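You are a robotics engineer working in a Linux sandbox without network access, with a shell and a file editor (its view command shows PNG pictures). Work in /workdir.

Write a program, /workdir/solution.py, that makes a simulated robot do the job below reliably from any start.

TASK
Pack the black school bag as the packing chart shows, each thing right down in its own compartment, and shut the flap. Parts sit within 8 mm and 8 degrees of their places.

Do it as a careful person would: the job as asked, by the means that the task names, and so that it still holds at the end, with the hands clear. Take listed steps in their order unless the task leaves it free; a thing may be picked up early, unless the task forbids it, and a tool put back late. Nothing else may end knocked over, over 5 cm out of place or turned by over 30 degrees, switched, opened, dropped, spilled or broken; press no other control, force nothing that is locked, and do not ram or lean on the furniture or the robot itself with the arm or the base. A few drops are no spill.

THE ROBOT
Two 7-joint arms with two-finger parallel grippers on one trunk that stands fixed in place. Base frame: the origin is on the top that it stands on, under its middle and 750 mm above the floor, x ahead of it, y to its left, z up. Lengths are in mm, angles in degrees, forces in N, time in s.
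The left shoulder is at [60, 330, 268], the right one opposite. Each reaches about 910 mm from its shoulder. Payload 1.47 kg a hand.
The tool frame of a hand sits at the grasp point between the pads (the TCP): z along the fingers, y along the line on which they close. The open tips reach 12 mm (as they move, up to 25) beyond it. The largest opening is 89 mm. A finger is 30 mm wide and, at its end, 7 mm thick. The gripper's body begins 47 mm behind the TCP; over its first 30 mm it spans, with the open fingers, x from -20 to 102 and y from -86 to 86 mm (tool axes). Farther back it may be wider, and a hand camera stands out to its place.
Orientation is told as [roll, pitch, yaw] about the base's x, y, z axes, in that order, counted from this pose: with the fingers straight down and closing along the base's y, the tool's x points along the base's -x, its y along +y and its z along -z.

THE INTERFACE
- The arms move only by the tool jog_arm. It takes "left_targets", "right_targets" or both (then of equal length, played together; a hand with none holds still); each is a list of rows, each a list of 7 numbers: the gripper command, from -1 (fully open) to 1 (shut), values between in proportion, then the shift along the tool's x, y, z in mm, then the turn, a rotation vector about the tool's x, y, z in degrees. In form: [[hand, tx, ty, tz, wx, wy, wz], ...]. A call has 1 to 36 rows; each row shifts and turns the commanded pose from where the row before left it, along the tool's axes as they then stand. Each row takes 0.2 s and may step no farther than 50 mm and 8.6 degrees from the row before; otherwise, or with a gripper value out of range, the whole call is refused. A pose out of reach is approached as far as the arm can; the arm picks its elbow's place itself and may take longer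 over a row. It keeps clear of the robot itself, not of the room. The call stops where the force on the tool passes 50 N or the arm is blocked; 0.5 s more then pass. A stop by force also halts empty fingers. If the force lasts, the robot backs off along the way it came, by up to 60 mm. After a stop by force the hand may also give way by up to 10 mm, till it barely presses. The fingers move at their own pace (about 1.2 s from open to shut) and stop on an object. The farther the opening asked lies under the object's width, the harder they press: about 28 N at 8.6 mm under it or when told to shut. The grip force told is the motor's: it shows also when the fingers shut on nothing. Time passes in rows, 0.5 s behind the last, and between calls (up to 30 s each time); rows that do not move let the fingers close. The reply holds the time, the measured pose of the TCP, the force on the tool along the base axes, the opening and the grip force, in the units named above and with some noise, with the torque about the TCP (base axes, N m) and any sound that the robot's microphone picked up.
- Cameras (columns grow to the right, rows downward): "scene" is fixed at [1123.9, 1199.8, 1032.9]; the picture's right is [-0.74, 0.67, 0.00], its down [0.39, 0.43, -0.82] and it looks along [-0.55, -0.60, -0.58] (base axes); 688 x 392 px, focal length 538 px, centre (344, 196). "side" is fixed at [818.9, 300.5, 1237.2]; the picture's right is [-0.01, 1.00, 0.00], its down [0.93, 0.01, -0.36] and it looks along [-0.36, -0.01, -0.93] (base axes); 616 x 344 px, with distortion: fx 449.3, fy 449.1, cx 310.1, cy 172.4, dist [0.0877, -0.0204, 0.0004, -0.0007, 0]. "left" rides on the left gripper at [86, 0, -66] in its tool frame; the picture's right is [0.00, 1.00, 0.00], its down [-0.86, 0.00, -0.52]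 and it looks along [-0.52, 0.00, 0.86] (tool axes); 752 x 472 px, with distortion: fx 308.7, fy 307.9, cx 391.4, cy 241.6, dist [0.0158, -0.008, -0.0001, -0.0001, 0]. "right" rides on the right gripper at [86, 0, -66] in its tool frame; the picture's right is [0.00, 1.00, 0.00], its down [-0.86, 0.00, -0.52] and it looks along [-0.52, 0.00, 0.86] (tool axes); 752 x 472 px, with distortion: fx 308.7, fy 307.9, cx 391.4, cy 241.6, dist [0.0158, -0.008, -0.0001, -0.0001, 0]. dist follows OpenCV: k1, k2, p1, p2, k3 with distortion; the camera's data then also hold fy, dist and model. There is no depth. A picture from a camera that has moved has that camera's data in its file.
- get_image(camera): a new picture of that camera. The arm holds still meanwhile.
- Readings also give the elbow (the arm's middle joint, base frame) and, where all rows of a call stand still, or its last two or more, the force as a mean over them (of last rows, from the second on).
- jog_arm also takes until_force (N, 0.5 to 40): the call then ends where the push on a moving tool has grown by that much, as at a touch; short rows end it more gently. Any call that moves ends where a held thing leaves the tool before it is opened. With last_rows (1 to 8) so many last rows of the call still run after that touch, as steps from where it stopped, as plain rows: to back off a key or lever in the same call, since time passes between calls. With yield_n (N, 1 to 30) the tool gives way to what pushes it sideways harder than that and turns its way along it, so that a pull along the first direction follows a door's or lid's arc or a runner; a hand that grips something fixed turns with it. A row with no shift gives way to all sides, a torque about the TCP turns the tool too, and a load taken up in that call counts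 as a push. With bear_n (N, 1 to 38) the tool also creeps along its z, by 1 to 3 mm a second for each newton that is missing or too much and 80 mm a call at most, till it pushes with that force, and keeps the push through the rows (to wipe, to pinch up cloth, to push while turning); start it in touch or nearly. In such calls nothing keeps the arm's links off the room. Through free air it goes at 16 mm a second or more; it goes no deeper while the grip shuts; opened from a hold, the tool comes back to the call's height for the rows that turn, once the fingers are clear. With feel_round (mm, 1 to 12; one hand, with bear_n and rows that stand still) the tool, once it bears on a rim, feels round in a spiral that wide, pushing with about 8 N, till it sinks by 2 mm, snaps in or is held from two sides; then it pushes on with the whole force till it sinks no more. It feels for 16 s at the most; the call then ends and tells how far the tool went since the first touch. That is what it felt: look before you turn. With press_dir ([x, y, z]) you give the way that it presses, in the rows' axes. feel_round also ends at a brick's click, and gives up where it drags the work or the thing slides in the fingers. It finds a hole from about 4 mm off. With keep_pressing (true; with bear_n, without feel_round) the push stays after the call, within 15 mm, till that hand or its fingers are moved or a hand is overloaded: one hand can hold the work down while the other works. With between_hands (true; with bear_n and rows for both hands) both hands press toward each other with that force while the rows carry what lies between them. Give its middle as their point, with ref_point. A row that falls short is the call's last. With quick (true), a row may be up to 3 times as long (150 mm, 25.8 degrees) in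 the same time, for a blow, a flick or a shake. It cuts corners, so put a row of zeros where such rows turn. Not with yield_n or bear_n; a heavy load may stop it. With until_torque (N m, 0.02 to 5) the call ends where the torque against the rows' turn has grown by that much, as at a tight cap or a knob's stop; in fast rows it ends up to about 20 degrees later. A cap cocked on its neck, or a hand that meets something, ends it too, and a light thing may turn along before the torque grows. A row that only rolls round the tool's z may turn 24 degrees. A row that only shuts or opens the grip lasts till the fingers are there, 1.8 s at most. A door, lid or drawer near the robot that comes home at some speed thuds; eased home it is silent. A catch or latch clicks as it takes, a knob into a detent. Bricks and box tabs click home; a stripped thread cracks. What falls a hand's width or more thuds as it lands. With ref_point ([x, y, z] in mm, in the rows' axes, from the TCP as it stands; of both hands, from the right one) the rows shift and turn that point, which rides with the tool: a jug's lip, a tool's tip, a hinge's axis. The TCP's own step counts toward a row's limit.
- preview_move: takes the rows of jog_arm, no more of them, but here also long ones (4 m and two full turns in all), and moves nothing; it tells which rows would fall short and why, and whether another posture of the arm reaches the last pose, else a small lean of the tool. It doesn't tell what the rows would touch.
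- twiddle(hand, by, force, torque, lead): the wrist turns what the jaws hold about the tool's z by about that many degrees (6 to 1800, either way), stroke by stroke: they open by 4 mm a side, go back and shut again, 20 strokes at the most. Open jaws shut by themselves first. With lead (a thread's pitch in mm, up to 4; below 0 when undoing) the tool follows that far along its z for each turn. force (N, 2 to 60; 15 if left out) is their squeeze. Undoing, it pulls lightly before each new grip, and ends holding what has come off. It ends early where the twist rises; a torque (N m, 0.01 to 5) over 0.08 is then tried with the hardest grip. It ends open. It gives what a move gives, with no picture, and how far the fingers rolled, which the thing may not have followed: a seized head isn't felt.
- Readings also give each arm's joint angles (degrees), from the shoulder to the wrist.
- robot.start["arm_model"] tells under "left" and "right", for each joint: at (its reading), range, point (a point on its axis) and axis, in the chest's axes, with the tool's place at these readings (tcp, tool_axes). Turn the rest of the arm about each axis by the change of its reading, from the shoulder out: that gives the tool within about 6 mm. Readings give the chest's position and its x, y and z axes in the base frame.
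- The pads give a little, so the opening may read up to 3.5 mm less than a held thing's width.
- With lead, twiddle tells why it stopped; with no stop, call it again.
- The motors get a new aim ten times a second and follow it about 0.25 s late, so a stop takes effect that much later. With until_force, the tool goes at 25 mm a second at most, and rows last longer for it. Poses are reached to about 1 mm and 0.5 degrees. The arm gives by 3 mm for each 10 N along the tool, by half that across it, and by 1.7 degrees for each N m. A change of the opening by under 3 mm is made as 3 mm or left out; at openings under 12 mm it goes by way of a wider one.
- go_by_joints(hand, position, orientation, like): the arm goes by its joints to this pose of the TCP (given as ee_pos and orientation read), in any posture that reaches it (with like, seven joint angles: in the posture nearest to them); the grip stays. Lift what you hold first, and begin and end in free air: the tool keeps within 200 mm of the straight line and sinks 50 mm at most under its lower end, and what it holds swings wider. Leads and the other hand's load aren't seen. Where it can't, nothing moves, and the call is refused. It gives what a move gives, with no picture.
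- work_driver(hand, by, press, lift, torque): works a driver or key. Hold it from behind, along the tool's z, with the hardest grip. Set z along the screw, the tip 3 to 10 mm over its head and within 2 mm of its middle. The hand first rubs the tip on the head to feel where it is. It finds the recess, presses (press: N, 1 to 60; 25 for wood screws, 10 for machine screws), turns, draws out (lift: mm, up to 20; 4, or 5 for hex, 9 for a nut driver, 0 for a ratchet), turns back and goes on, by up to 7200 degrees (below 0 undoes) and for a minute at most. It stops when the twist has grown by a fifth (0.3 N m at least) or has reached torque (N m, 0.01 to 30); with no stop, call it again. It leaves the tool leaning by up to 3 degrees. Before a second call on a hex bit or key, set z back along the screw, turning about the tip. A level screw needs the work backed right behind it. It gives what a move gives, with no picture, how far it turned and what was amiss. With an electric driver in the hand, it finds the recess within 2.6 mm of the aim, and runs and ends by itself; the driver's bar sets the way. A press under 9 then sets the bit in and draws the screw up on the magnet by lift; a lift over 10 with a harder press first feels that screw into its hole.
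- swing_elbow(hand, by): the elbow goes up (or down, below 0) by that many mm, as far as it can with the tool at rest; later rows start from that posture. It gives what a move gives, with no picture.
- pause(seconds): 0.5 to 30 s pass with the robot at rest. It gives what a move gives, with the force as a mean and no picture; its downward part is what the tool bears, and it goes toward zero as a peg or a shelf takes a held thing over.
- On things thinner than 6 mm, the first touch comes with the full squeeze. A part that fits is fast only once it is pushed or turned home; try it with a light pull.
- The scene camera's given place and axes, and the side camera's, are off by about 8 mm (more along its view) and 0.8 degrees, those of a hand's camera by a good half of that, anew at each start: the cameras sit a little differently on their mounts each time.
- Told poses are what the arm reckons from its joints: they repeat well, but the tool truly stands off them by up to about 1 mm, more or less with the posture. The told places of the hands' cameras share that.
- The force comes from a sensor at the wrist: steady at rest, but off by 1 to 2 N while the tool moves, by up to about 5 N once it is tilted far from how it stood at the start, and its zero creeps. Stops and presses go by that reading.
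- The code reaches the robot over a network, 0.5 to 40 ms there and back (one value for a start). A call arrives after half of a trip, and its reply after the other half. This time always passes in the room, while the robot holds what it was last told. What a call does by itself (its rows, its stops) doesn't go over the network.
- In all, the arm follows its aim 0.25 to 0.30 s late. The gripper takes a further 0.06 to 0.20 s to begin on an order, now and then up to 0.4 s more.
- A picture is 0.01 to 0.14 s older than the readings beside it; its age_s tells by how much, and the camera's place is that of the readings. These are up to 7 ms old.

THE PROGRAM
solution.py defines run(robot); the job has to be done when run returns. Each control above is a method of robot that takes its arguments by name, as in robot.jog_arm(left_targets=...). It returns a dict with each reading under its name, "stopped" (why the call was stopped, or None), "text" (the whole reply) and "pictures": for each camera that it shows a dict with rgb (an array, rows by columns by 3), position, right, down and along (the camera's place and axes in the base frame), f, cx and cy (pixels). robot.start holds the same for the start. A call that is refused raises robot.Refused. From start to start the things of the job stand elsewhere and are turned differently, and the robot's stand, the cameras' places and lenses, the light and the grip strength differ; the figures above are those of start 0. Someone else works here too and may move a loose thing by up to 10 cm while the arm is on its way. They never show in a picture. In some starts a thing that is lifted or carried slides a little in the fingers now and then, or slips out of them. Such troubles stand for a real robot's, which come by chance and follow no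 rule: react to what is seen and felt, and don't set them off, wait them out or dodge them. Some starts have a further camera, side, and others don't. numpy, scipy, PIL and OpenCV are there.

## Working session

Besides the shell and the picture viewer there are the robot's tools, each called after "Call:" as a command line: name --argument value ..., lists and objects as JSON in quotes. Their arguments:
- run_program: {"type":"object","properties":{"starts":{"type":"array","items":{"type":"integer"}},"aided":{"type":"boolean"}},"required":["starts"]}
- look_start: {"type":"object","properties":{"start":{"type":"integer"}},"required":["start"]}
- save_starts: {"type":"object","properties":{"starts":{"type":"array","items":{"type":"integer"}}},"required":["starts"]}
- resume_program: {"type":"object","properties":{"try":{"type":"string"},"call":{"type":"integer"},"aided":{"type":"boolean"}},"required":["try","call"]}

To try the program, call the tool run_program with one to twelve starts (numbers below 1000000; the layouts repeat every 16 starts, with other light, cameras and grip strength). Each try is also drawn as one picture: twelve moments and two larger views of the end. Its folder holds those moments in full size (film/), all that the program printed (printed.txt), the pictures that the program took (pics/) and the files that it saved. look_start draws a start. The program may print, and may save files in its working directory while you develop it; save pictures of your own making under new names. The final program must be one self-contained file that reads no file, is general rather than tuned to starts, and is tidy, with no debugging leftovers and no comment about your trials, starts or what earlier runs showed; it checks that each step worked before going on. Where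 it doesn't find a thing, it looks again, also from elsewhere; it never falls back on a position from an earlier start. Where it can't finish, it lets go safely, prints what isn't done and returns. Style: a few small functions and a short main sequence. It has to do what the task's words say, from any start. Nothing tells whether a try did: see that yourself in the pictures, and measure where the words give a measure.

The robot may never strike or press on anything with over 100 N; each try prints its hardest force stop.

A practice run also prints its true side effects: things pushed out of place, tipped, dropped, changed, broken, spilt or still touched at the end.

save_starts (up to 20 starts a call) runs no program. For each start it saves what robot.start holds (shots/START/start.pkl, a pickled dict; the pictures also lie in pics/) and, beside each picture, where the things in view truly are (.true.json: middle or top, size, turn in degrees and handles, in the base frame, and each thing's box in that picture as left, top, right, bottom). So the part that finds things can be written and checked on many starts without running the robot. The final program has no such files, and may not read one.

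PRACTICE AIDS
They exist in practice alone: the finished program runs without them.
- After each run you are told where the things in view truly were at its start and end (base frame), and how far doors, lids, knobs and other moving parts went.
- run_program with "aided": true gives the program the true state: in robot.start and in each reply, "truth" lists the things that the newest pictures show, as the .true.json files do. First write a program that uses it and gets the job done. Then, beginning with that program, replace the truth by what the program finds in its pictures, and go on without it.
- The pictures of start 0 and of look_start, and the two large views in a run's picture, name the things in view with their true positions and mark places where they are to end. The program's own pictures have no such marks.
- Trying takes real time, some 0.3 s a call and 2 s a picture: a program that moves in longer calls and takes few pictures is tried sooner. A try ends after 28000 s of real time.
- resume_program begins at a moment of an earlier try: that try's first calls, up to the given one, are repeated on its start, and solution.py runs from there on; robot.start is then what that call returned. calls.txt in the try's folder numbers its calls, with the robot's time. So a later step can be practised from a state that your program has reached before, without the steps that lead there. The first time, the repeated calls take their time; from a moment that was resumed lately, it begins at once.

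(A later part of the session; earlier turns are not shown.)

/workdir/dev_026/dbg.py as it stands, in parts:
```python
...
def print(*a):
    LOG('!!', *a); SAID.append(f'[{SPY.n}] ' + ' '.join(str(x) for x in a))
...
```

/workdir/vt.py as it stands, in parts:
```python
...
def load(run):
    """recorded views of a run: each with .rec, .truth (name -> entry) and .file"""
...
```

```bash
cd /workdir && cat dev/p5_job.py
```

```text
# ---------------------------------------------------------------- finding ways and things

class Scene:
    """The arms and what is known of the things on the desk."""

    def __init__(self, robot):
        self.robot = robot
        self.left, self.right = Arm(robot, "left"), Arm(robot, "right")
        self.bag, self.items = Bag(), make_items()
        self.flap = Flap(self.bag)
        self.things, self.packed = [self.bag, self.flap] + self.items, []

    def other(self, arm):
        return self.right if arm is self.left else self.left

    def nearer(self, point):
        return self.left if point[1] > (self.bag.pose.p[1] if self.bag.pose else 0) else self.right

    def place(self, item):
        return self.bag.pose @ item.place

    def holds(self, item):
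        """Whether the thing was last seen right down in its compartment."""
        if not item.pose:
            return False
        seat = self.place(item).inv() @ item.pose
        return norm(seat.p) < 7 and abs(seat.R[2, 2]) > np.cos(np.radians(6))

    def obstacles(self, arm, *but):
        other = self.other(arm)
        known = [thing.solids() for thing in self.things if thing.pose and thing not in (arm.load, *but)]
        racked = [item.home for item in self.items if item.home and self.nearer(item.home.p) is self.right]
        rack = [solids(home.at_height(0), ((-24, -62, 0), (24, 62, 56))) for home in racked]
        return np.vstack([ROOM, other.links(other.q), other.hand(), *known, *rack] + [UNSEEN] * (not self.bag.pose))

    def picture(self, arm):
        other = self.other(arm)
        blockers = np.vstack([solids(arm.pose, hand_boxes(arm.gap)[:-1], 2.0), other.hand(), other.links(other.q)])
        return View(self.robot.get_image(camera=arm.side)["pictures"][arm.side], arm.mount, blockers)

    def starts(self, arm, routes, gap, *but):
        """The postures from which the arm can follow these routes (poses and a tag), with the room that each leaves."""
        obstacles = self.obstacles(arm, *but)
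        for goals, tag in routes:
            poses = arm.path(goals[0], goals, 50, 12)
            if all(clearance(solids(pose, hand_boxes(min(gap, FULL_GAP))), obstacles) > 1 for pose in poses):
                rooms = ((arm.room_along(q, poses, obstacles), q) for q in arm.postures(poses[0]))
                yield from ((room, q, goals[0], tag) for room, q in rooms if room > 0)

    def passable(self, *what):
        return any(room > 12 for room, *_ in islice(self.starts(*what), 80))

    def enter(self, arm, routes, gap, *but):
        """Swing to the start of the first route that leaves ample room, or else the most; gives its tag."""
        obstacles, options = self.obstacles(arm), []
        for room, q, pose, tag in islice(self.starts(arm, routes, gap, *but), 80):
            for way in ([q], [arm.lifted(arm.q), arm.lifted(q), q]):
                legs = [arm.room_swinging(a, b, obstacles) for a, b in zip([arm.q] + way, way)]
                options.append((min(room, *legs) - len(way), way, pose, tag))
                if min(legs) > min(room, 28):
                    break
            if options[-1][0] > 26:
                break
        for room, way, pose, tag in sorted(options, key=lambda option: -option[0])[:3]:
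            if room > 0 and all(arm.swing(arm.chain(q)[0], q) for q in way[:-1]) and arm.swing(pose, way[-1]):
                return tag
        raise Trouble(f"the {arm.side} arm finds no free way")

    def face(self, arm, target, azimuth, elevation, distance):
        """Bring the hand's camera to where it sees the target from about that side."""
        changes = product((0, 50, 110), (0, 12), (0, 15, -15, 35, -35))
        routes = [([viewpoint(target, azimuth + a, elevation + e, distance + d)], None) for d, e, a in changes]
        self.enter(arm, routes, FULL_GAP)

    def look(self, arm, *where):
        self.face(arm, *where)
        return self.picture(arm)

    def watch(self, arm):
        """Put this hand where it sees the bag's mouth and leaves it free for the other."""
        if not (arm.post and arm.post.near(arm.pose, 2, 2)):
            self.face(arm, self.bag.pose @ (10, 0, 215), self.bag.pose.yaw - 48 * arm.sense, 28, 330)
            arm.post = arm.pose

    def track_bag(self, views):
        """Keep up with the bag and what is in it, in case it has been moved."""
        bag, stood = self.bag, self.bag.pose
        seen = follow(views, bag, self.things, grid((30, 2), (30, 2), 0, 0, 0, (6, 1)), bag.nudge) > 0.25
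        if not (seen or recognise(views, bag, self.things)):
            bag.pose = stood
            raise Trouble("the bag is not where it was seen")
        if bag.pose.near(stood, 2.2, 0.7):
            bag.pose = stood
        for item in self.packed:
            item.pose = self.place(item)


def find_bag(scene):
    """Look down on the desk from one side after another till the bag is found."""
    left, right = scene.left, scene.right
    for arm, *where in ((left, -80, 88, 440), (left, 0, 88, 440), (right, -90, 58, 470), (left, 80, 88, 440)):
        if recognise([scene.look(arm, np.array([370, 200, 100]), *where)], scene.bag, scene.things):
            return
    raise Trouble("the bag was not found")


def calibrate(scene):
    """Learn from pictures of the bag how the hand cameras sit on their mounts."""
    bag, views = scene.bag, []
    upright = ((-90, 82), (0, 70), (90, 75)), ((-90, 70), (-20, 78), (90, 88))
    tipped = ((-100, 82), (180, 62), (110, 60)), ((-100, 60), (-170, 55), (110, 85))
    for arm, sides in zip((scene.left, scene.right), upright if bag.stands else tipped):
        arm.mount = Mount()
        for azimuth, elevation in sides:
            views.append(scene.look(arm, bag.pose @ (20, -30 * arm.sense, 120), bag.pose.yaw + azimuth, elevation, 290))
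            line_up(views[-1], bag, scene.things)
        scene.watch(arm)
    fit(views, {bag: bag.freedom}, scene.things, calibrate=True)
    if support(views, bag, scene.things) < 0.55:
        raise Trouble("the pictures of the bag do not agree")


def look_round(scene, spot, distance, count):
    """Pictures of a spot on the desk from so many sides, as far as the nearer arm reaches them."""
    arm, views = scene.nearer(spot), []
    scene.watch(scene.other(arm))
    arm.open_to(FULL_GAP)
    for azimuth, elevation in ((0, 68), (-90, 82), (50, 55), (90, 62), (-40, 75)):
        with suppress(Trouble):
            views.append(scene.look(arm, spot, azimuth * arm.sense, elevation, distance))
        if len(views) == count:
            break
    if len(views) < 2:
        raise Trouble(f"the {arm.side} camera cannot be brought round")
    return views


def survey(scene):
    """Find the bag and get a first idea of where the things stand beside it."""
    for arm in (scene.left, scene.right):
        arm.rise(420)
    if scene.bag.pose:
        scene.watch(scene.right)
    find_bag(scene)
    calibrate(scene)
    for count, side in product((2, 4), (Y, -Y)):
        if not all(item.pose for item in scene.items):
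            views = look_round(scene, scene.bag.pose.p + 320 * side + (40, 0, 100), 330, count)
            for item in scene.items:
                if not item.pose and recognise(views, item, scene.things):
                    item.home = item.pose


def look_closely(scene, item, views=()):
    """Look at the thing where it was last seen; gives the pictures if it is there."""
    views = [*views, *look_round(scene, item.pose.at_height(min(165, item.top)).p, 260, 2)]
    return views if recognise(views, item, scene.things) else None


def search(scene, item):
    """Look for the thing, however it may have fallen, round where it was last seen and then all over the desk."""
    last = (item.pose or scene.bag.pose).at_height(110).p
    spots = [last] + [np.array([350, y, 110]) for y in (-150, 200, 530, 790)]
    for spot in sorted(spots, key=lambda spot: norm(spot - last)):
        views = look_round(scene, spot, 340, 4)
        if recognise(views, item, scene.things, spot) and (views := look_closely(scene, item, views)):
            item.home = item.home or item.pose
            return views
    item.pose = None
    raise Trouble(f"the {item.name} was not found")


# ---------------------------------------------------------------- handling the things

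CARRY_HEIGHT = 200.0        # of the bottom of a carried thing
ENTRY_HEIGHT = 136.0        # of its bottom, just over the dividers
GRIP_DEPTH = 20.0


class Hold:
    """A thing between the fingers; grip is the tool's pose in the thing's frame. After trouble it is put back."""

    def __init__(self, scene, arm, item, width):
        self.scene, self.arm, self.item, self.width, self.origin = scene, arm, item, width, item.pose
        arm.open_to(0)
        arm.load, self.grip = item, item.pose.inv() @ arm.pose
        self.check()

    def __enter__(self):
        return self

    def __exit__(self, *trouble):
        if self.arm.load:
            self.carry(aloft(self.item, self.item.pose), aloft(self.item, self.origin))
            self.set_down(self.origin, 18)

    def let_go(self, slack):
        self.arm.load = None
        self.arm.open_to(self.width + slack)

    def check(self):
        arm, item = self.arm, self.item
        item.pose = arm.pose @ self.grip.inv()
        if abs(arm.gap + 1 - self.width) > 4 or "left the tool" in str(arm.stopped):
            item.pose = Pose(item.pose.at_height(self.origin.p[2]).p, self.origin.R)
            self.let_go(8)
            arm.withdraw(400)
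            raise Trouble(f"the {item.name} is not in the fingers")

    def carry(self, *goals, **options):
        """Take the thing through these poses; tells whether it got there."""
        reached = self.arm.move(*[goal @ self.grip for goal in goals], **options)
        self.check()
        return reached

    def regard(self, with_bag=True):
        """See anew how the thing hangs in the fingers and where the bag stands."""
        scene, item, axes = self.scene, self.item, self.arm.pose.R
        views = [scene.picture(scene.other(self.arm)), scene.picture(self.arm)]
        sliding = give(3, 0.5, 3, 0.3, 2, 0.3, axes=axes)
        follow(views, item, scene.things, grid((24, 2), 0, (20, 2), 0, (15, 1.5), 0), sliding, axes)
        if with_bag:
            scene.track_bag(views)
            fit(views, {item: sliding, scene.bag: 400 * scene.bag.nudge}, scene.things, spreads=(1, 1))
        self.grip = item.pose.inv() @ self.arm.pose

    def set_down(self, pose, slack):
        """Lower the thing onto this place till it bears, and let go."""
        self.carry(pose.raised(15), step=5, until_force=5)
        self.carry(self.item.pose.raised(-30), step=2, until_force=3)
        self.let_go(slack)
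        self.arm.move(self.arm.aim.raised(60), step=20)
        self.arm.rise(330)


def take(scene, arm, item, views, grip, width, slack=20, side=Z):
    """Come at the thing from that side, looking on the way whether it is still there, and grip it."""
    arm.open_to(width + slack)
    for distance in (GRIP_DEPTH + 25, 0):
        views = views + [scene.picture(arm)]
        follow(views[-1:], item, scene.things, grid((4, 1), (4, 1), 0, 0, 0, 0), item.freedom)
        there = support(views[-1:], item, scene.things) > 0.25
        fit(views, {item: item.freedom}, scene.things)
        goal = (item.pose @ grip).shifted(side * distance)
        if not (there and (arm.move(goal) if distance else arm.feel(goal))):
            arm.move(arm.aim.shifted(side * 60))
            arm.rise(330)
            raise Trouble(f"the {item.name} is not where it was seen")
    return Hold(scene, arm, item, width)


def set_up_bag(scene):
    """Take the bag by two of its dividers and stand it upright, with its flap clear of the left shoulder."""
    arm, bag, width = scene.right, scene.bag, 23
    before, corners = bag.pose @ Pose(Z * 110), np.array(list(product((-59, 82), (-154, 154), (0,))))

    def carried(grip):
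        x = bag.pose.p[0] + 30 if bag.stands else 365
        begin, end = bag.pose @ grip, Pose((x, bag.pose.p[1], 0), turn(Z * bag.pose.yaw)) @ grip
        way = [hand @ grip.inv() for hand in [begin] + arm.path(begin, [end], 30, 12)]
        return [pose.raised(12 - (pose @ corners)[:, 2].min()) for pose in way]

    def routes():
        for lean, detour, yaw in product((0, 14, 24), (0, 100), (-90, 90)):
            grip = hand_pose((22.2, -28, 93), yaw, lean) @ Pose(-Z * tip_reach(width))
            yield [pose @ grip for pose in (before.shifted(detour * (Z - Y)), before, bag.pose, *carried(grip))], grip
    grip = scene.enter(arm, routes(), width + 8, bag, scene.flap)
    arm.move(before @ grip)
    hold = take(scene, arm, bag, [], grip, width, 8, bag.pose.R[:, 2])
    way = carried(hold.grip)
    hold.carry(*way, step=10, spin=4)
    hold.set_down(way[-1].at_height(-10), 8)
    bag.pose = Pose(bag.pose.at_height(0).p, turn(Z * bag.pose.yaw))


def prepare(scene):
    """Get to know the scene, and see to it that the bag stands where it can be packed."""
    survey(scene)
    shoulder = scene.left.points[0]
    if not scene.bag.stands or clearance(balls([shoulder], [30]), scene.flap.solids()) < 50:
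        set_up_bag(scene)
        survey(scene)
    if not scene.bag.stands:
        raise Trouble("the bag does not stand")


class Lying:
    """A thing that lies, and the ways to take it from above and set it down anew; up is in the thing's frame."""

    def __init__(self, scene, item):
        self.scene, self.item, self.arm = scene, item, scene.nearer(item.pose.p + 130 * Y)
        scene.watch(scene.other(self.arm))
        if item.round:
            item.pose = item.pose @ Pose(R=turn(Z * np.degrees(np.arctan2(*item.pose.R[2, 1::-1]))))
        self.up = max((X, -X, Y, -Y), key=lambda side: side @ item.pose.R[2])
        self.across = np.cross(self.up, Z)

    def grip(self, along, lean, flip=0):
        """The tool's pose in the thing's frame, and the width that it finds there."""
        item, up = self.item, self.up
        width = item.width if item.round and along > 45 else abs(self.across) @ item.size
        fingers = turn(self.across * lean) @ -up
        tips = Z * along + up * max(-3, abs(up) @ item.size / 2 - 31)
        axes = np.array([np.cross(self.across, fingers), self.across, fingers]).T
        return Pose(tips, axes) @ Pose(-Z * tip_reach(width), turn(Z * flip)), width

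    def ground(self, rest, yaws, first=()):
        """Poses, turned from this one, where it rests clear of all else: at these spots first, then beside the bag."""
        item, obstacles = self.item, self.scene.obstacles(self.arm, self.item)[1:]
        beside = self.scene.bag.pose.p + (80, -340 * self.arm.sense, 0)
        spots = [*first, *sorted(grid((100, 50), (550, 50), 0) + (390, 230, 0), key=lambda spot: norm(spot - beside))]
        height = 5 + abs(rest[2]) @ item.size / 2
        poses = (Pose(spot, turn(Z * yaw) @ rest).at_height(height) for spot, yaw in product(spots, yaws))
        return list(islice((pose for pose in poses if clearance(solids(pose, item.boxes), obstacles) > 25), 120))

    def lift(self):
        """The poses by which it is lifted, drawn in to where the arm can raise it high."""
        pose = self.item.pose
        out = (pose.p - self.arm.points[0]) * (1, 1, 0)
        return pose.raised(130), pose.shifted(-unit(out) * max(0, norm(out) - 500)).at_height(310)

    def relocate(self, views, grips, places):
        """Bring it to one of these places by the first of these grips that allows it; tells whether one did."""
        scene, arm, item = self.scene, self.arm, self.item

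        def ways_down(grip):
            return (([pose.raised(200) @ grip, pose @ grip], pose) for pose in places)
        for grip, width in grips:
            routes = [([pose @ grip for pose in (self.lift()[0], item.pose, *self.lift())], grip)]
            if scene.passable(arm, routes, width + 20, item) and scene.passable(arm, ways_down(grip), width + 18, item):
                with take(scene, arm, item, views, scene.enter(arm, routes, width + 20, item), width) as hold:
                    hold.carry(*self.lift(), step=25)
                    place = scene.enter(arm, ways_down(hold.grip), width + 18)
                    hold.carry(place.raised(60))
                    hold.regard(with_bag=False)
                    hold.set_down(place, 18)
                return True
        return False

    def stand_up(self, views):
        """Take it by its top end and stand it on the other, if possible on the flat ground where it was first seen."""
        home, upright = self.item.home, np.array([self.up, -self.across, Z])
        grips = [self.grip(self.item.size[2] / 2 - 26, lean) for lean in (22, 18, 14, 10, 7, 30)]
        spots = [home @ (Z * shift) for shift in ((45, 0, -45) if home.R[2, 2] < 0.5 else (0,))]
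        yaws = (-45, -60, 135, -70, 120, -90, 90, -135, 45, 180, 0)
        return self.relocate(views, grips, self.ground(upright, yaws, spots))

    def lay_out(self, views):
        """Take it by its middle and lay it down with its top end away from the bag, where it is easier to stand up."""
        grips = [self.grip(*how) for how in product((0, -25, 25), (0, 20, -20), (0, 180))]
        yaws = np.array([0, 20, -20]) - 90 * self.arm.sense
        return self.relocate(views, grips, self.ground(np.array([Z, self.across, self.up]), yaws))


def aloft(item, pose):
    return pose.at_height(CARRY_HEIGHT + item.size[2] / 2)


def way_to_bag(scene, item):
    """The poses that draw a thing out, set it upright and bring it over its compartment from the side, past the flap."""
    place, face = scene.place(item), item.pose.R[:, 0]
    drawn = item.pose.shifted(60 * unit(Z - face * face[2] * (abs(face[2]) < 0.6)))
    high = drawn.at_height(CARRY_HEIGHT + norm(item.size) / 2)
    lifted = [aloft(item, drawn)] if item.stands else [high, Pose(high.p, place.R)]
    beside = place @ Pose(Y * 0.75 * (place.inv() @ item.pose).p[1])
    return [drawn, *lifted, aloft(item, beside), aloft(item, place)]


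def release_height(scene, arm, item, grip):
    """How far over its place the thing has to be let go, for the fingers to stay clear."""
    hand, obstacles = scene.place(item) @ grip, scene.obstacles(arm, item)
    opened = hand_boxes(item.width + 7)
    return next((h for h in range(90) if clearance(solids(hand.raised(h), opened), obstacles) > 2.5), 90)


def pick(scene, arm, item, views):
    """Take the thing by its top, as near the middle as there is room. Either end of a fallen box may be the top."""
    def routes(shift):
        for lean, yaw in product((0, 14, -14, 27, -27, 45, -45), (0, 180, 90, -90) if item.round else (-90, 90)):
            grip = hand_pose((0, shift, item.size[2] / 2 - GRIP_DEPTH), yaw, lean) @ Pose(-Z * tip_reach(item.width))
            height = release_height(scene, arm, item, grip)
            if height < 60 and clearance(solids(grip, hand_boxes(item.width)[-3:]), solids(Pose(), item.boxes)) > 2:
                end = scene.place(item).raised(height + 1)
                way = item.pose @ Pose(Z * 110), item.pose, *way_to_bag(scene, item), end
                yield [pose @ grip for pose in way], grip
    seen, grip = item.pose, None
    for shift, item.pose in product(item.size[1] * np.array([0, 0.18, -0.18, 0.36, -0.36]), item.likes(seen)):
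        with suppress(Trouble):
            grip = scene.enter(arm, routes(shift), item.width + 7, item)
        if grip:
            return take(scene, arm, item, views, grip, item.width, 20 if item.stands else 9, item.pose.R[:, 2])
    item.pose = seen
    raise Trouble(f"the {item.name} lies where it cannot be gripped")


def lower(scene, hold, aside):
    """Feel the held thing down into its compartment; tells whether it went in."""
    item = hold.item

    def over(bottom):
        return (scene.place(item) @ Pose(aside)).at_height(bottom + item.size[2] / 2)
    hold.regard()
    hold.carry(over(CARRY_HEIGHT - 10))
    if not hold.carry(over(ENTRY_HEIGHT), step=5, until_force=5):
        return False
    hold.regard()
    last = scene.place(item).raised(release_height(scene, hold.arm, item, hold.grip) or -2)
    for goal, step in ((over(ENTRY_HEIGHT - 8), 3), (over(ENTRY_HEIGHT - 42), 2.5), (last, 5)):
        if not hold.carry(goal, step=step, until_force=5):
            break
    return item.pose.p[2] < last.p[2] + 12


def insert(scene, hold):
    """Bring the held thing into its compartment and let go."""
    arm, item = hold.arm, hold.item
    drawn, *way = way_to_bag(scene, item)
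    hold.carry(drawn, step=15)
    hold.carry(*way)
    for aside in ((0, 0, 0), (0, 0, 0), (1.5, 0, 0), (-1.5, 0, 0), (0, 2, 0), (0, -2, 0), (3, 0, 0), (-3, 0, 0)):
        if lower(scene, hold, aside):
            hold.let_go(7)
            arm.move(arm.aim.raised(40), step=10)
            arm.rise(330)
            arm.open_to(FULL_GAP)
            return
        hold.carry(aloft(item, item.pose), step=10)
    raise Trouble(f"the {item.name} does not go into its compartment")


def seated(scene, arm, item):
    """Look whether the thing has gone right down."""
    views = [scene.picture(scene.other(arm)), scene.picture(arm)]
    scene.track_bag(views)
    item.pose = scene.place(item)
    steps, play = grid((4, 1), (6, 1.5), (30, 2), 0, 0, 0), give(2, 2, 3, 1, 1, 1)
    return follow(views, item, scene.things, steps, play, scene.bag.pose.R) > 0.35 and scene.holds(item)


def find_standing(scene, item):
    """Find the thing, and stand it up if it lies and is slim enough for that; gives the last pictures of it."""
    views = item.pose and not item.handled and look_closely(scene, item) or search(scene, item)
    item.handled = True
    for _ in range(2):
        if abs(item.pose.R[2, 2]) < 0.5 and item.size[1] < FULL_GAP - 6:
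            lying = Lying(scene, item)
            if not (lying.stand_up(views) or lying.lay_out(views)):
                raise Trouble(f"the {item.name} lies where it cannot be gripped")
            views = look_closely(scene, item) or search(scene, item)
    return views


def pack(scene, item):
    """Put the thing into its compartment, unless it is there."""
    views = find_standing(scene, item)
    if not scene.holds(item):
        shaft = solids(scene.place(item).raised(60), item.boxes)
        if any(clearance(shaft, other.solids()) < -3 for other in scene.items if other.pose and other is not item):
            raise Trouble(f"something lies across the compartment of the {item.name}")
        arm = scene.nearer(item.pose.p)
        scene.watch(scene.other(arm))
        with pick(scene, arm, item, views) as hold:
            insert(scene, hold)
        if not seated(scene, arm, item):
            raise Trouble(f"the {item.name} is not seen down in its compartment")
    scene.packed.append(item)


# ---------------------------------------------------------------- the flap

def flap_is_open(scene):
    """Look whether the flap still stands where it does when it is open."""
    scene.watch(scene.left)
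    view, flap = scene.picture(scene.left), scene.flap
    flap.angle = OPEN
    seen = coverage([view], [likeness(view.colour, flap.colours)], flap.pose.p[None], *flap.marks(flap.pose.R))[0] > 0.4
    flap.angle = OPEN * seen
    return seen


def lead_flap(scene):
    """Take the flap's right edge loosely between the fingers, lead it down and slip out from under it."""
    arm, bag = scene.right, scene.bag

    def routes():
        for lean, radius in product((-45, -39, -33, -28), (80, 70)):
            corners = [HINGE + turn(-Y * angle) @ (radius, -147, 0) - 3 * Z for angle in np.linspace(OPEN + 7, 30, 7)]
            held = [bag.pose @ hand_pose(corner, 90, lean) @ Pose((15, 0, -tip_reach(FULL_GAP))) for corner in corners]
            beside = [pose.shifted(bag.pose.R @ (0, -35, 0)) for pose in held]
            yield [beside[0].raised(120), beside[0], *held, beside[-1]], [beside[0], *held]
    arm.open_to(FULL_GAP)
    beside, *held = scene.enter(arm, routes(), FULL_GAP, scene.flap)
    if arm.move(beside):
        arm.move(*held, step=8, until_force=15)
        arm.move(arm.aim.shifted(bag.pose.R @ (0, -35, 0)), step=10)
    arm.rise(350)


def press_flap(scene):
    """Press lightly on the flap; tells whether it lies right down."""
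    arm, tips = scene.right, tip_reach(0)
    spots = [scene.bag.pose @ hand_pose((65, -70, HINGE[2] + tips + 1.5), yaw) for yaw in (90, -90, 0, 180)]
    arm.open_to(0)
    spot = scene.enter(arm, [([pose.raised(110), pose.raised(5)], pose) for pose in spots], 0)
    arm.feel(spot.raised(-6), force=8)
    down = arm.pose.p[2] < spot.p[2] + 3
    arm.rise(330)
    return down


def shut_flap(scene):
    """Bring the flap down, and make sure that its catch has taken."""
    scene.right.heard.clear()
    if flap_is_open(scene):
        lead_flap(scene)
    if flap_is_open(scene) or not ("click" in str(scene.right.heard) or press_flap(scene)):
        raise Trouble("the flap is not shut")


# ---------------------------------------------------------------- the job

def attempt(step, scene, *arguments):
    """Try a step a few times; tells whether it worked."""
    for _ in range(3):
        try:
            step(scene, *arguments)
            return True
        except (Trouble, scene.robot.Refused) as trouble:
            print(f"{step.__name__}: {trouble}")
    return False


def run(robot):
    scene = Scene(robot)
    if not attempt(prepare, scene):
        return print("Not done: nothing is packed.")
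    for item in scene.items * 2:
        if item not in scene.packed:
            attempt(pack, scene, item)
    unpacked = [item.name for item in scene.items if item not in scene.packed]
    if unpacked:
        return print("Not done: the flap is open, and not packed are:", ", ".join(unpacked))
    print("Done." if attempt(shut_flap, scene) else "Not done: the flap is not shut.")
```

```bash
cd /workdir && python3 -c "
from PIL import Image, ImageDraw
import json
n=['127_left','130_left','133_left','144_right','145_left','154_left','156_left','159_left','162_left']
W=Image.new('RGB',(3*600,3*377))
for i,k in enumerate(n):
    im=Image.open(f'runs/028_start148/pics/{k}.png').convert('RGB').resize((600,377)); ImageDraw.Draw(im).text((5,5),k,fill='yellow'); W.paste(im,((i%3)*600,(i//3)*377))
    j=json.load(open(f'runs/028_start148/pics/{k}.json')); print(k,[round(v) for v in j['position']],[round(v,2) for v in j['along']])
W.save('view148.png')
"; cat dev/p4_arm.py
```

```text
127_left [442, 543, 294] [0.0, -0.32, -0.95]
130_left [442, 486, 243] [0.0, 0.41, -0.91]
133_left [442, 485, 157] [0.0, 0.41, -0.91]
144_right [460, -56, 369] [-0.47, 0.83, -0.29]
145_left [376, 573, 131] [0.64, -0.64, 0.41]
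154_left [544, 504, 405] [-0.54, -0.0, -0.84]
156_left [446, 540, 422] [0.0, -0.32, -0.95]
159_left [574, 504, 424] [-0.55, 0.0, -0.84]
162_left [447, 552, 446] [0.0, -0.33, -0.94]

# ---------------------------------------------------------------- the arms

CAMERA = Pose((86, 0, -66), turn(Y * -31.0) @ turn(Z * 90.0))      # in the tool's frame


def viewpoint(target, azimuth, elevation, distance):
    """The hand pose whose camera sees the target from that side, clear of the fingers."""
    eye = target + distance * turn(Z * azimuth) @ turn(-Y * elevation) @ X
    hand = hand_pose((0, 0, 0), azimuth + 180, elevation - 70)
    return hand.shifted(eye - hand @ CAMERA.p)


class Arm:
    """One arm: its readings, a model of its joints, and its moves."""

    def __init__(self, robot, side):
        self.robot, self.side, self.mount = robot, side, Mount()
        model = robot.start["arm_model"][side]
        chest = Pose(robot.start["chest position"], np.array(robot.start["chest axes"]).T)
        self.q0, self.limits = np.array(model["at"]), np.array(model["range"]) + (5, -5)
        self.limits[3] = 25, 166
        self.points, self.axes = chest @ model["point"], unit(np.array(model["axis"]) @ chest.R.T)
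        self.sense = np.sign(self.axes[0, 2])
        self.heard = []
        self.read(robot.start)
        self.tool0 = self.aim = self.pose
        self.command, self.post, self.load = -1.0, None, None

    def read(self, reply):
        position, angles, self.q, self.gap = (
            np.array(reply[f"{self.side}_{name}"]) for name in ("ee_pos", "orientation", "joint angles", "finger_gap"))
        self.pose = Pose(position, Rotation.from_euler("xyz", angles, degrees=True).as_matrix() @ DOWN)
        self.stopped = reply.get("stopped")
        self.heard.append(reply.get("heard"))

    def chain(self, q):
        """The tool's pose and the joints' points and axes at these joint angles."""
        turns = Rotation.from_rotvec(self.axes * (q - self.q0)[:, None], degrees=True).as_matrix()
        R, p, points, axes = np.eye(3), np.zeros(3), [], []
        for point, axis, rotation in zip(self.points, self.axes, turns):
            points.append(R @ point + p)
            axes.append(R @ axis)
            R = R @ rotation
            p = points[-1] - R @ point
        return Pose(p, R) @ self.tool0, np.array(points), np.array(axes)

    def links(self, q):
        """Balls that fill the arm from its shoulder to its wrist."""
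        _, points, axes = self.chain(q)
        shoulder, elbow, wrist, flange = points[[0, 3, 4, 6]]
        bulge, up = self.sense * axes[1:3]
        upper = ((85, 0, 57), (40, 0, 58), (85, 40, 55), (80, 78, 62), (45, 115, 68),
                 (0, 55, 54), (0, 110, 64), (0, 160, 58), (0, 215, 52), (0, 260, 48))
        centres = [shoulder + 25 * np.cross(axes[1], Z) - 7 * bulge - 18 * Z]
        centres += [shoulder + b * bulge + u * up for b, u, _ in upper]
        centres += [elbow + side * axes[3] for side in (-60, 0, 60)] + list(np.linspace(elbow, wrist, 7)[1:])
        centres += [wrist + side * axes[5] for side in (-45, 45)] + list(np.linspace(wrist, flange, 3)[1:])
        return balls(centres, [45] + [ball[2] for ball in upper] + [48] * (len(centres) - len(upper) - 1))

    def hand(self):
        return solids(self.pose, hand_boxes(self.gap))

    def swept(self, pose):
        """The open hand at this pose, and a ball round it that is sure to contain what it holds."""
        radius = norm(self.load.size) - 25 if self.load else 0
        return np.vstack([solids(pose, hand_boxes(FULL_GAP)), balls([pose.p], [radius])])

    def solve(self, q, pose, rounds, free=np.ones(7)):
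        """Joint angles near q that reach the pose, changed by least squares as the arm itself does; else None."""
        for _ in range(rounds):
            tool, points, axes = self.chain(q)
            miss = np.r_[pose.p - tool.p, 4 * np.degrees(cv2.Rodrigues(pose.R @ tool.R.T)[0][:, 0])]
            if norm(miss) < 1:
                return q
            J = np.r_[np.radians(np.cross(axes, tool.p - points).T), 4 * axes.T] * free
            step = J.T @ np.linalg.solve(J @ J.T + 0.02 * np.eye(6), miss)
            q = np.clip(q + step * min(1, 25 / abs(step).max()), *self.limits.T)
        return None

    def bearing(self, p):
        return np.degrees(np.arctan2(*(p - self.points[0])[1::-1]))

    def split(self, pose):
        """An orientation as a lean off the vertical and a wrist roll that is 0 in the middle of its range."""
        axis = np.cross(-Z, pose.R[:, 2])
        lean = unit(axis) * np.degrees(np.arctan2(norm(axis), -pose.R[2, 2]))
        return lean, wrap(Pose(R=turn(-lean) @ pose.R).yaw - self.bearing(pose.p) - 180)

    def postures(self, pose):
        """Elbow-up postures that reach the pose, for a range of angles of the first joint."""
        straight = self.sense * self.bearing(pose.p - 247 * pose.R[:, 2])
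        for twist in (0, 25, -25, 50, 38, 12, 62, 75, -50, 100):
            first = np.array([straight + twist, -10, -twist, 110, 0, 80, -self.sense * self.split(pose)[1]])
            q = self.solve(first, pose, 25, np.arange(7) > 0)
            if q is not None:
                yield q

    def path(self, start, goals, step=35.0, spin=7.0):
        """Poses along straight lines through the goals, the wrist rolling the way that its range allows."""
        poses = []
        for a, b in zip([start, *goals], goals):
            (lean_a, roll_a), (lean_b, roll_b) = self.split(a), self.split(b)
            if a.near(b, np.inf, 30):
                roll_b = roll_a + wrap(roll_b - roll_a)
            begin, end = np.r_[a.p, lean_a, roll_a + self.bearing(a.p)], np.r_[b.p, lean_b, roll_b + self.bearing(b.p)]
            count = int(max(norm((end - begin)[:3]) / step, norm((end - begin)[3:]) / spin)) + 1
            poses += [Pose(v[:3], turn(v[3:6]) @ turn(Z * (v[6] + 180)) @ DOWN)
                      for v in np.linspace(begin, end, count + 1)[1:]]
        return poses

    def room(self, q, obstacles):
        """The room round the links; the shoulder, which is always near the flap, needs less once the camera is sure."""
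        links = self.links(q)
        return min((4 if self.mount.known else 1.8) * clearance(links[:9], obstacles), clearance(links[9:], obstacles))

    def room_along(self, q, poses, obstacles):
        """The least room that the links have on the way through these poses; negative if it is out of reach."""
        room = 60.0
        for pose in poses:
            q = self.solve(q, pose, 6)
            if q is None or room < 0:
                return -100.0
            room = min(room, self.room(q, obstacles), 5 + 2 * abs(q[:, None] - self.limits).min())
        return room

    def room_swinging(self, start, end, obstacles):
        """The least room that the arm and the hand have between two postures; a tight start is allowed for."""
        between = np.linspace(start, end, 2 + int(abs(end - start).max() / 8))
        rooms = [min(self.room(q, obstacles), clearance(self.swept(self.chain(q)[0]), obstacles)) for q in between]
        return rooms[-1] if min(rooms) == rooms[0] else min(rooms[-1], min(rooms) + max(0, 6 - rooms[0]))

    def lifted(self, q):
        """A posture like q with the hand held high, as a way round what stands on the desk."""
        pose = self.chain(q)[0]
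        high = self.solve(q, pose.at_height(max(480, pose.p[2])), 25)
        return q if high is None else high

    def rows(self, poses):
        return [[self.command] + a.step_to(b).tolist() for a, b in zip([self.aim] + poses, poses)]

    def settle(self, reply, goal):
        self.read(reply)
        reached = not self.stopped and self.pose.near(goal, 6, 3)
        self.aim = goal if reached else self.pose
        return reached

    def move(self, *goals, step=35.0, spin=7.0, **options):
        """Go straight through the goals; tells whether the last one was reached."""
        poses = self.path(self.aim, goals, step, spin)
        for i in range(0, len(poses), 36):
            part = poses[i:i + 36]
            if not self.settle(self.robot.jog_arm(**{f"{self.side}_targets": self.rows(part)}, **options), part[-1]):
                return False
        return True

    def feel(self, goal, step=5.0, force=5.0):
        """Go slowly to the goal; tells whether it was reached without a touch."""
        return self.move(goal, step=step, spin=2.0, until_force=force)

    def swing(self, pose, q, split=True):
        """Go by the joints, through free air, to this pose and posture; in two halves if it is refused whole."""
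        angles = Rotation.from_matrix(pose.R @ DOWN).as_euler("xyz", degrees=True)
        try:
            reply = self.robot.go_by_joints(hand=self.side, position=pose.p.tolist(), orientation=angles.tolist(),
                                            like=q.tolist())
        except self.robot.Refused:
            half = (self.q + q) / 2
            return split and self.swing(self.chain(half)[0], half, False) and self.swing(pose, q, False)
        return self.settle(reply, pose)

    def rise(self, height):
        self.move(self.aim.at_height(max(height, self.aim.p[2])))

    def withdraw(self, height):
        self.move(self.aim @ Pose(-Z * 60), step=20)
        self.rise(height)

    def open_to(self, gap):
        self.command = float(np.clip(1 - 2 * gap / FULL_GAP, -1, 1))
        self.read(self.robot.jog_arm(**{f"{self.side}_targets": [[self.command, 0, 0, 0, 0, 0, 0]]}))
```

View /workdir/view148.png

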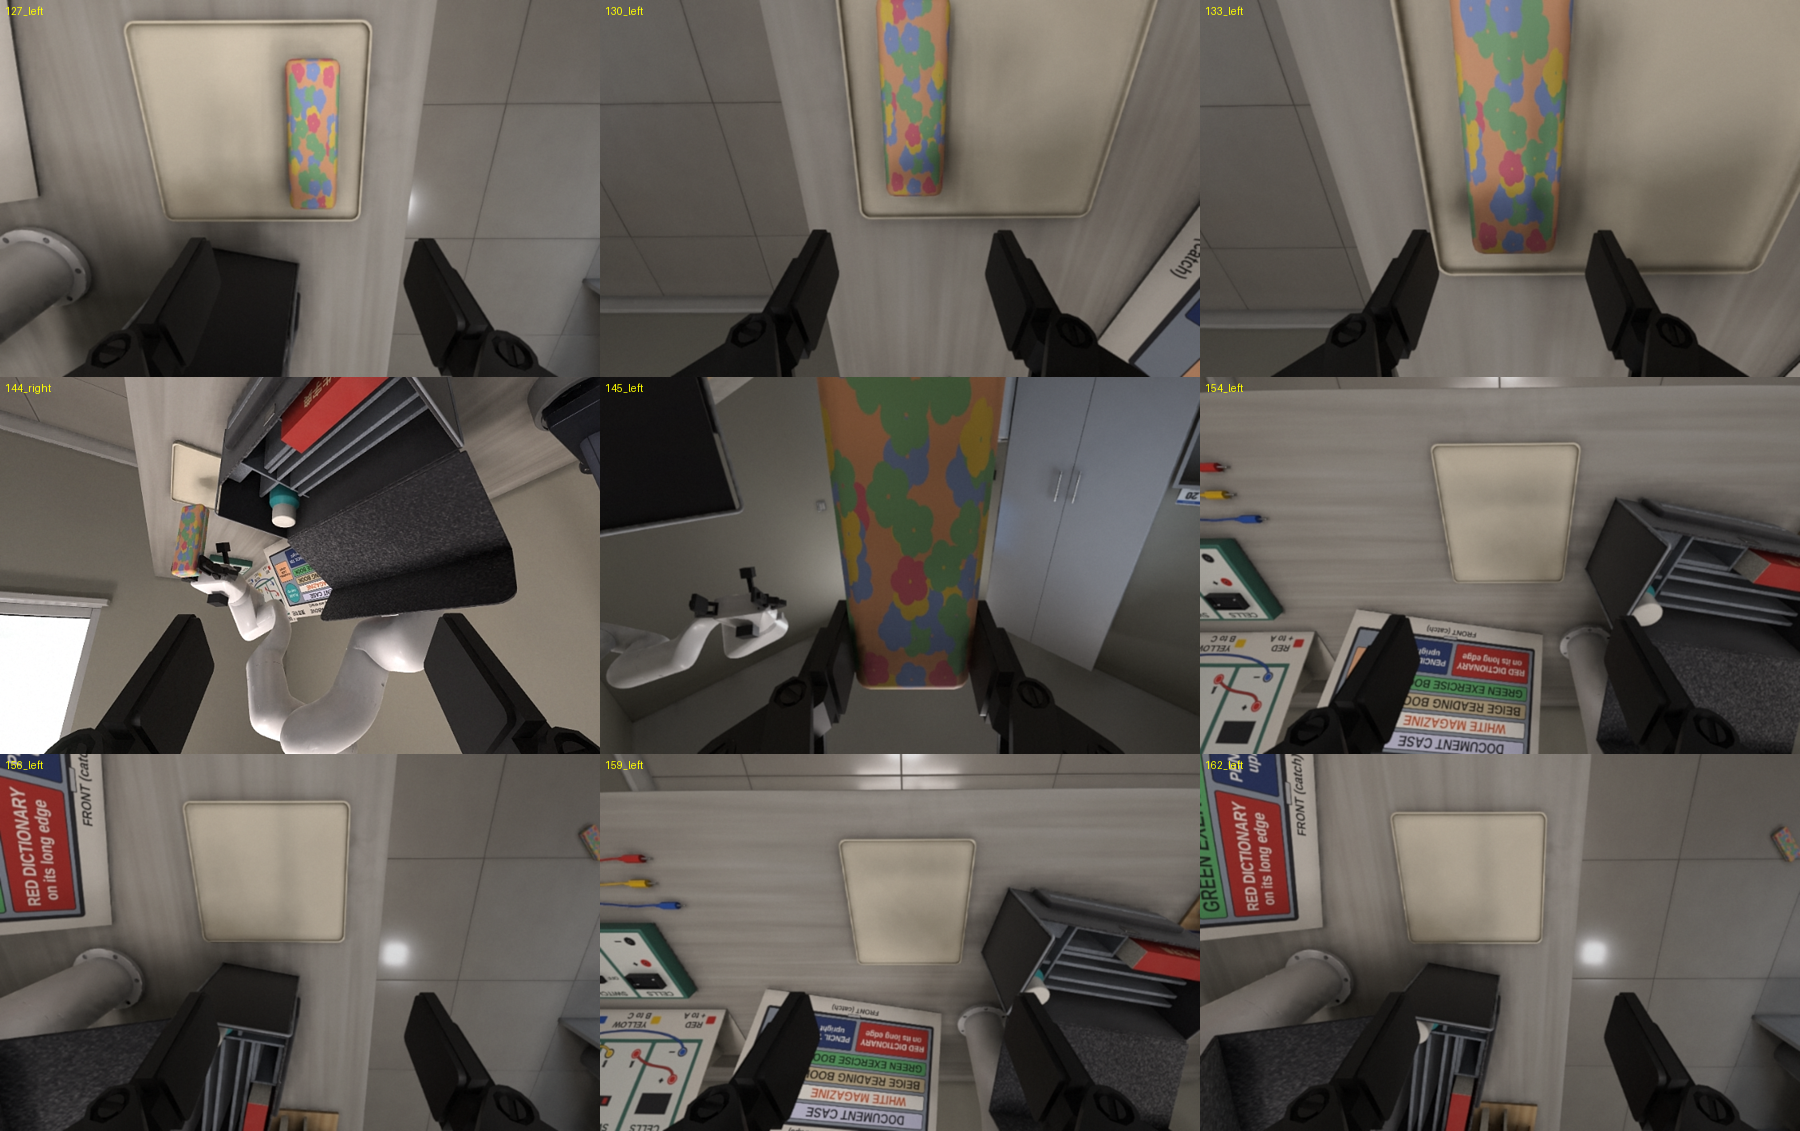

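```bash
cd /workdir && cp solution.py solution_027.py && cat > solution.py <<'EOF'
def run(robot):
    s = robot.start
    for k in ("left_ee_pos", "left_orientation", "left_contact_force", "left_wrist_torque", "left_finger_gap", "left_finger_force", "stopped", "heard"):
        print(k, s.get(k))
    for cam in ("scene", "side", "right", "left"):
        r = robot.get_image(camera=cam)
        t = [x for x in r.get("truth", []) if "flower" in str(x.get("name"))]
        print(cam, r["time"], [{k: v for k, v in x.items() if k != "box"} for x in t])
EOF
cat final.sh; cat mk.sh; cat dev/dbg.py | head -80
```

```text
cd /workdir; python - <<'PY'
parts=[open(f'dev/{f}.py').read().strip('\n') for f in ('p1_geo','p2_models','p3_vision','p4_arm','p5_job')]
open('solution.py','w').write('\n\n\n'.join(parts)+'\n')
PY
cd /workdir; cat dev/p1_geo.py dev/p2_models.py dev/p3_vision.py dev/p4_arm.py dev/p5_job.py dev/dbg.py > solution.py
for f in "$@"; do echo "ORIG_INSERT = insert" >> solution.py; cat dev/$f.py >> solution.py; done
python -c "import ast;ast.parse(open('solution.py').read())"


import pickle, time, inspect, builtins
np.set_printoptions(precision=1, suppress=True, linewidth=250)
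DEBUG = False
LINES, RECS, SAID = [], [], []
NAMES = {'pencil tin': 'small pencil tin', 'teal flask': 'small teal flask', 'document case': 'frosted document case'}
def LOG(*a): LINES.append(' '.join(str(x) for x in a))
def print(*a):
    LOG('!!', *a); SAID.append(f'[{SPY.n}] ' + ' '.join(str(x) for x in a))
def show(p): return p and f"{p.p} {turn_of(p.R)}"
class Spy:
    def __init__(s, r): s.r, s.start, s.Refused, s.truth, s.n, s.seen = r, r.start, r.Refused, {t['name']: t for t in r.start.get('truth', [])}, 0, []
    def __getattr__(s, name):
        def f(**kw):
            try: rep = getattr(s.r, name)(**kw)
            except s.Refused as e:
                LOG('  REFUSED', name, str(e)[:200]); raise
            s.n += 1
            s.seen = rep.get('truth', [])
            for t in s.seen:
                o = s.truth.get(t['name']); s.truth[t['name']] = t
                if o and (np.linalg.norm(np.subtract(o['centre'], t['centre'])) > 2 or abs(o.get('yaw', 0) - t.get('yaw', 0)) > 2):
                    LOG('     T', t['name'], '->', t['centre'], t.get('yaw'), t.get('tilt'), t.get('now', ''))
            if name != 'get_image' and 'time' in rep:
                s.time = rep['time']
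                sides = [h for h in ('left', 'right') if h + '_targets' in kw or kw.get('hand') == h]
                extra = [str(rep['stopped'])[:90]] if rep.get('stopped') else []
                extra += [l[:120] for l in rep['text'].split('\n') if not l.startswith(('hardest', 'left_', 'right_', 'chest', 'time', 'left j', 'right j', 'stop'))]
                if 'leant' in rep['text']: SAID.append(f'[{s.n}] ' + str([l for l in extra if 'leant' in l]))
                LOG(f'  [{s.n}] {rep["time"]} {name[:4]}', *[f'{h[0].upper()} {rep[h + "_ee_pos"]} {rep[h + "_orientation"]} F{rep[h + "_contact_force"]} gap {rep[h + "_finger_gap"]}/{rep[h + "_finger_force"]:.0f} q{[round(a) for a in rep[h + "_joint angles"]]}' for h in sides], extra or '')
            return rep
        return f
def ERR(t):
    x = SPY.truth.get(NAMES.get(t.name, t.name))
    if not (x and t.pose): return ''
    c = t.pose @ (0, 0, 87) if t.name == 'school bag' else t.pose.p
    return f"err {c - x['centre']} yaw {x['yaw']} tilt {x['tilt']}"
def wrapf(owner, name, after):
    g = globals(); old = g[name] if owner is None else getattr(owner, name)
    def f(*a, **k):
        r = old(*a, **k); after(r, *a); return r
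    f.__name__ = name
    g.__setitem__(name, f) if owner is None else setattr(owner, name, f)
def _rec(v, scene, arm):
    st = [f.function for f in inspect.stack(0)[1:12] if f.function not in ('f', '<listcomp>')]
    RECS.append(dict(call=SPY.n, side=arm.side, stack=st, blockers=v.blockers, told=(v.told.p, v.told.R), tool=(arm.pose.p, arm.pose.R), gap=arm.gap,
        poses={t.name: (t.pose.p, t.pose.R) for t in scene.things if t.pose}, truth=SPY.seen, mount=arm.mount))
    v.n = SPY.n
wrapf(Scene, 'picture', _rec)
def sups(V, t, o): return [f'{v.n}:{support([v], t, o):.2f}' for v in V]
wrapf(None, 'recognise', lambda r, V, t, o, *a: LOG('recognise', t.name, r, show(t.pose), sups(V, t, o) if t.pose else '', ERR(t)))
wrapf(None, 'follow', lambda r, V, t, o, *a: LOG('follow', inspect.stack(0)[2].function, t.name, round(r, 2), show(t.pose), sups(V, t, o), ERR(t)))
wrapf(None, 'calibrate', lambda r, s: LOG('calibrated', round(SUP[0], 2), show(s.bag.pose), ERR(s.bag), s.left.mount.step, s.right.mount.step))
wrapf(None, 'lower', lambda r, s, h, a: (LOG('lower', h.item.name, r, s.place(h.item).step_to(h.item.pose), ERR(h.item)), r or SAID.append(f'[{SPY.n}] blocked {h.item.name}')))
wrapf(None, 'seated', lambda r, s, a, t: LOG('seated', t.name, r, s.place(t).step_to(t.pose), ERR(t)))
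wrapf(None, 'flap_is_open', lambda r, s: LOG('flap open', r, COV[0].round(2).tolist(), SPY.truth.get('school bag flap', {}).get('now')))
SUP, COV = [0], [0]
wrapf(None, 'coverage', lambda r, *a: COV.__setitem__(0, r))
wrapf(None, 'support', lambda r, *a: SUP.__setitem__(0, r))
_regard = Hold.regard
def regard(h, **k):
    before = h.item.pose; _regard(h, **k); LOG('regard', h.item.name, 'slide', before.step_to(h.item.pose), ERR(h.item), 'bag', ERR(h.scene.bag))
Hold.regard = regard
_run = run
def run(robot):
    global SPY
    SPY = Spy(robot); LINES.clear(); RECS.clear(); SAID.clear(); t0 = time.process_time()
    try: _run(SPY)
    finally:
        for r in RECS: r['mount'] = (r['mount'].step, r['mount'].information)
        pickle.dump(RECS, open('recs.pkl', 'wb')); open('log.txt', 'w').write('\n'.join(LINES) + '\n')
        builtins.print(' | '.join(SAID)[-700:], f'cpu {time.process_time() - t0:.0f}')
```

Call:
resume_program --try "028_start148" --call 122 --aided true

```text
start 148: the program crashed; ended at 222 s after 1 calls; force stops 0; side effects: sb pouch on the floor; sb flap is still touched; picture: runs/029_start148/film.png
truly, at the start (base frame, mm): school bag middle [306.0, 202.0, 87.0], turned 78.0 degrees; frosted document case middle [274.0, -124.0, 89.0], turned 85.0 degrees; white magazine middle [322.0, -128.0, 86.0], turned 85.0 degrees; beige reading book middle [370.0, -132.0, 83.0], turned 85.0 degrees; green exercise book middle [418.0, -136.0, 80.0], turned 85.0 degrees; red dictionary middle [360.0, 500.0, 54.0], turned 90.0 degrees; small pencil tin middle [465.0, -139.0, 88.0], turned 85.0 degrees; small teal flask middle [295.0, 573.0, 82.0], turned 90.0 degrees; flowered pencil case middle [440.0, 509.0, 20.0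], turned 180.0 degrees; school bag flap middle [171.0, 231.0, 240.0], turned to 150.0 degrees (shut 0.0, open 150.0); book rack middle [370.0, -132.0, 28.0], turned 85.0 degrees; school things tray middle [375.0, 515.0, 6.0], turned 90.0 degrees
truly, at the end (base frame, mm): school bag middle [306.0, 201.0, 87.0], turned 78.0 degrees; frosted document case middle [274.0, -124.0, 89.0], turned 85.0 degrees; white magazine middle [322.0, -128.0, 86.0], turned 85.0 degrees; beige reading book middle [370.0, -132.0, 83.0], turned 85.0 degrees; green exercise book middle [418.0, -136.0, 80.0], turned 85.0 degrees; red dictionary middle [344.0, 113.0, 90.0], turned 78.0 degrees; small pencil tin middle [465.0, -139.0, 88.0], turned 85.0 degrees; small teal flask middle [306.0, 324.0, 84.0], turned 123.0 degrees; flowered pencil case middle [803.0, 722.0, -659.0], turned 90.0 degrees; school things tray middle [375.0, 515.0, 6.0], turned 90.0 degrees; school bag flap middle [175.0, 229.0, 245.0], turned to 146.5 degrees (shut 0.0, open 150.0); book rack middle [370.0, -132.0, 28.0], turned 85.0 degrees; packing chart middle [40.0, 661.0, 133.0], turned 78.0 degrees
truly, parts that move: school bag flap turns from 0 (shut) to 150 (open) degrees: 150 at the start, 146.5 to 150 on the way, 146.5 at the end
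left_ee_pos [432.0, 517.8, 198.2]
left_orientation [14.7, -83.9, -60.1]
left_contact_force [-0.4, 0.4, 0.1]
left_wrist_torque [0.0, -0.03, 0.0]
left_finger_gap 72.4
left_finger_force 0.0
stopped None
heard thud
Traceback (most recent call last):
  File "solution.py", line 8, in run
    print(cam, r["time"], [{k: v for k, v in x.items() if k != "box"} for x in t])
               ~^^^^^^^^
KeyError: 'time'
```

```bash
cd /workdir && cat > solution.py <<'EOF'
def run(robot):
    s = robot.start
    for k in ("left_ee_pos", "left_orientation", "left_contact_force", "left_wrist_torque", "left_finger_gap", "left_finger_force", "left_joint angles", "stopped", "heard"):
        print(k, s.get(k))
    print(s.get("text", "")[-400:])
    for cam in ("scene", "side", "right", "left"):
        r = robot.get_image(camera=cam)
        t = [x for x in r.get("truth", []) if "flower" in str(x.get("name")) or "flap" in str(x.get("name"))]
        print(cam, [(x["name"], x["centre"], x.get("yaw"), x.get("tilt"), x.get("now")) for x in t])
EOF
```

```text
(no output)
```

Call:
resume_program --try "028_start148" --call 121 --aided true

```text
start 148: the program ran to its end; ended at 221 s after 4 calls; force stops 0; side effects: sb flap is still touched; sb pouch is still touched; picture: runs/030_start148/film.png
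truly, at the start (base frame, mm): school bag middle [306.0, 202.0, 87.0], turned 78.0 degrees; frosted document case middle [274.0, -124.0, 89.0], turned 85.0 degrees; white magazine middle [322.0, -128.0, 86.0], turned 85.0 degrees; beige reading book middle [370.0, -132.0, 83.0], turned 85.0 degrees; green exercise book middle [418.0, -136.0, 80.0], turned 85.0 degrees; red dictionary middle [360.0, 500.0, 54.0], turned 90.0 degrees; small pencil tin middle [465.0, -139.0, 88.0], turned 85.0 degrees; small teal flask middle [295.0, 573.0, 82.0], turned 90.0 degrees; flowered pencil case middle [440.0, 509.0, 20.0], turned 180.0 degrees; school bag flap middle [171.0, 231.0, 240.0], turned to 150.0 degrees (shut 0.0, open 150.0); book rack middle [370.0, -132.0, 28.0], turned 85.0 degrees; school things tray middle [375.0, 515.0, 6.0], turned 90.0 degrees
truly, at the end (base frame, mm): school bag middle [306.0, 201.0, 87.0], turned 78.0 degrees; frosted document case middle [274.0, -124.0, 89.0], turned 85.0 degrees; white magazine middle [322.0, -128.0, 86.0], turned 85.0 degrees; beige reading book middle [370.0, -132.0, 83.0], turned 85.0 degrees; green exercise book middle [418.0, -136.0, 80.0], turned 85.0 degrees; red dictionary middle [344.0, 113.0, 90.0], turned 78.0 degrees; small pencil tin middle [465.0, -139.0, 88.0], turned 85.0 degrees; small teal flask middle [307.0, 325.0, 84.0], turned 123.0 degrees; flowered pencil case middle [444.0, 505.0, 141.0], turned 44.0 degrees; school things tray middle [375.0, 515.0, 6.0], turned 90.0 degrees; school bag flap middle [175.0, 229.0, 244.0], turned to 146.6 degrees (shut 0.0, open 150.0); book rack middle [370.0, -132.0, 28.0], turned 85.0 degrees; packing chart middle [40.0, 661.0, 133.0], turned 78.0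 degrees
truly, parts that move: school bag flap turns from 0 (shut) to 150 (open) degrees: 150 at the start, 146.6 to 150 on the way, 146.6 at the end
left_ee_pos [431.7, 517.7, 196.4]
left_orientation [12.1, -83.8, -57.5]
left_contact_force [-0.3, 0.3, -0.8]
left_wrist_torque [-0.02, -0.03, 0.01]
left_finger_gap 54.0
left_finger_force 21.4
left_joint angles [-4.7, 30.0, -62.1, 131.8, 84.2, 116.3, 25.1]
stopped stopped in row 6 (left hand): the arm was blocked (upper arm on something outside); the commanded pose is now the measured one
heard None
a turn about the tool's z of: [200.0, -150.0]
the left upper arm leant on something, up to 59 N
chest position: [-0.1, 0.2, 268.0]
chest axes: [[1.0, 0.0, 0.0004], [0.0, 1.0, 0.0001], [-0.0004, -0.0001, 1.0]]
hardest press of base, trunk or arm so far: 58 N
stops so far: 3
stopped in row 6 (left hand): the arm was blocked (upper arm on something outside); the commanded pose is now the measured one
scene [('flowered pencil case', [444.0, 505.0, 141.0], 44.0, 2, None), ('school bag flap', [175.0, 229.0, 244.0], None, None, 146.6)]
side [('flowered pencil case', [444.0, 505.0, 141.0], 44.0, 2, None), ('school bag flap', [175.0, 229.0, 244.0], None, None, 146.6)]
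right [('flowered pencil case', [444.0, 505.0, 141.0], 44.0, 2, None), ('school bag flap', [175.0, 229.0, 244.0], None, None, 146.6)]
left [('flowered pencil case', [444.0, 505.0, 141.0], 44.0, 2, None), ('school bag flap', [175.0, 229.0, 244.0], None, None, 146.6)]
```

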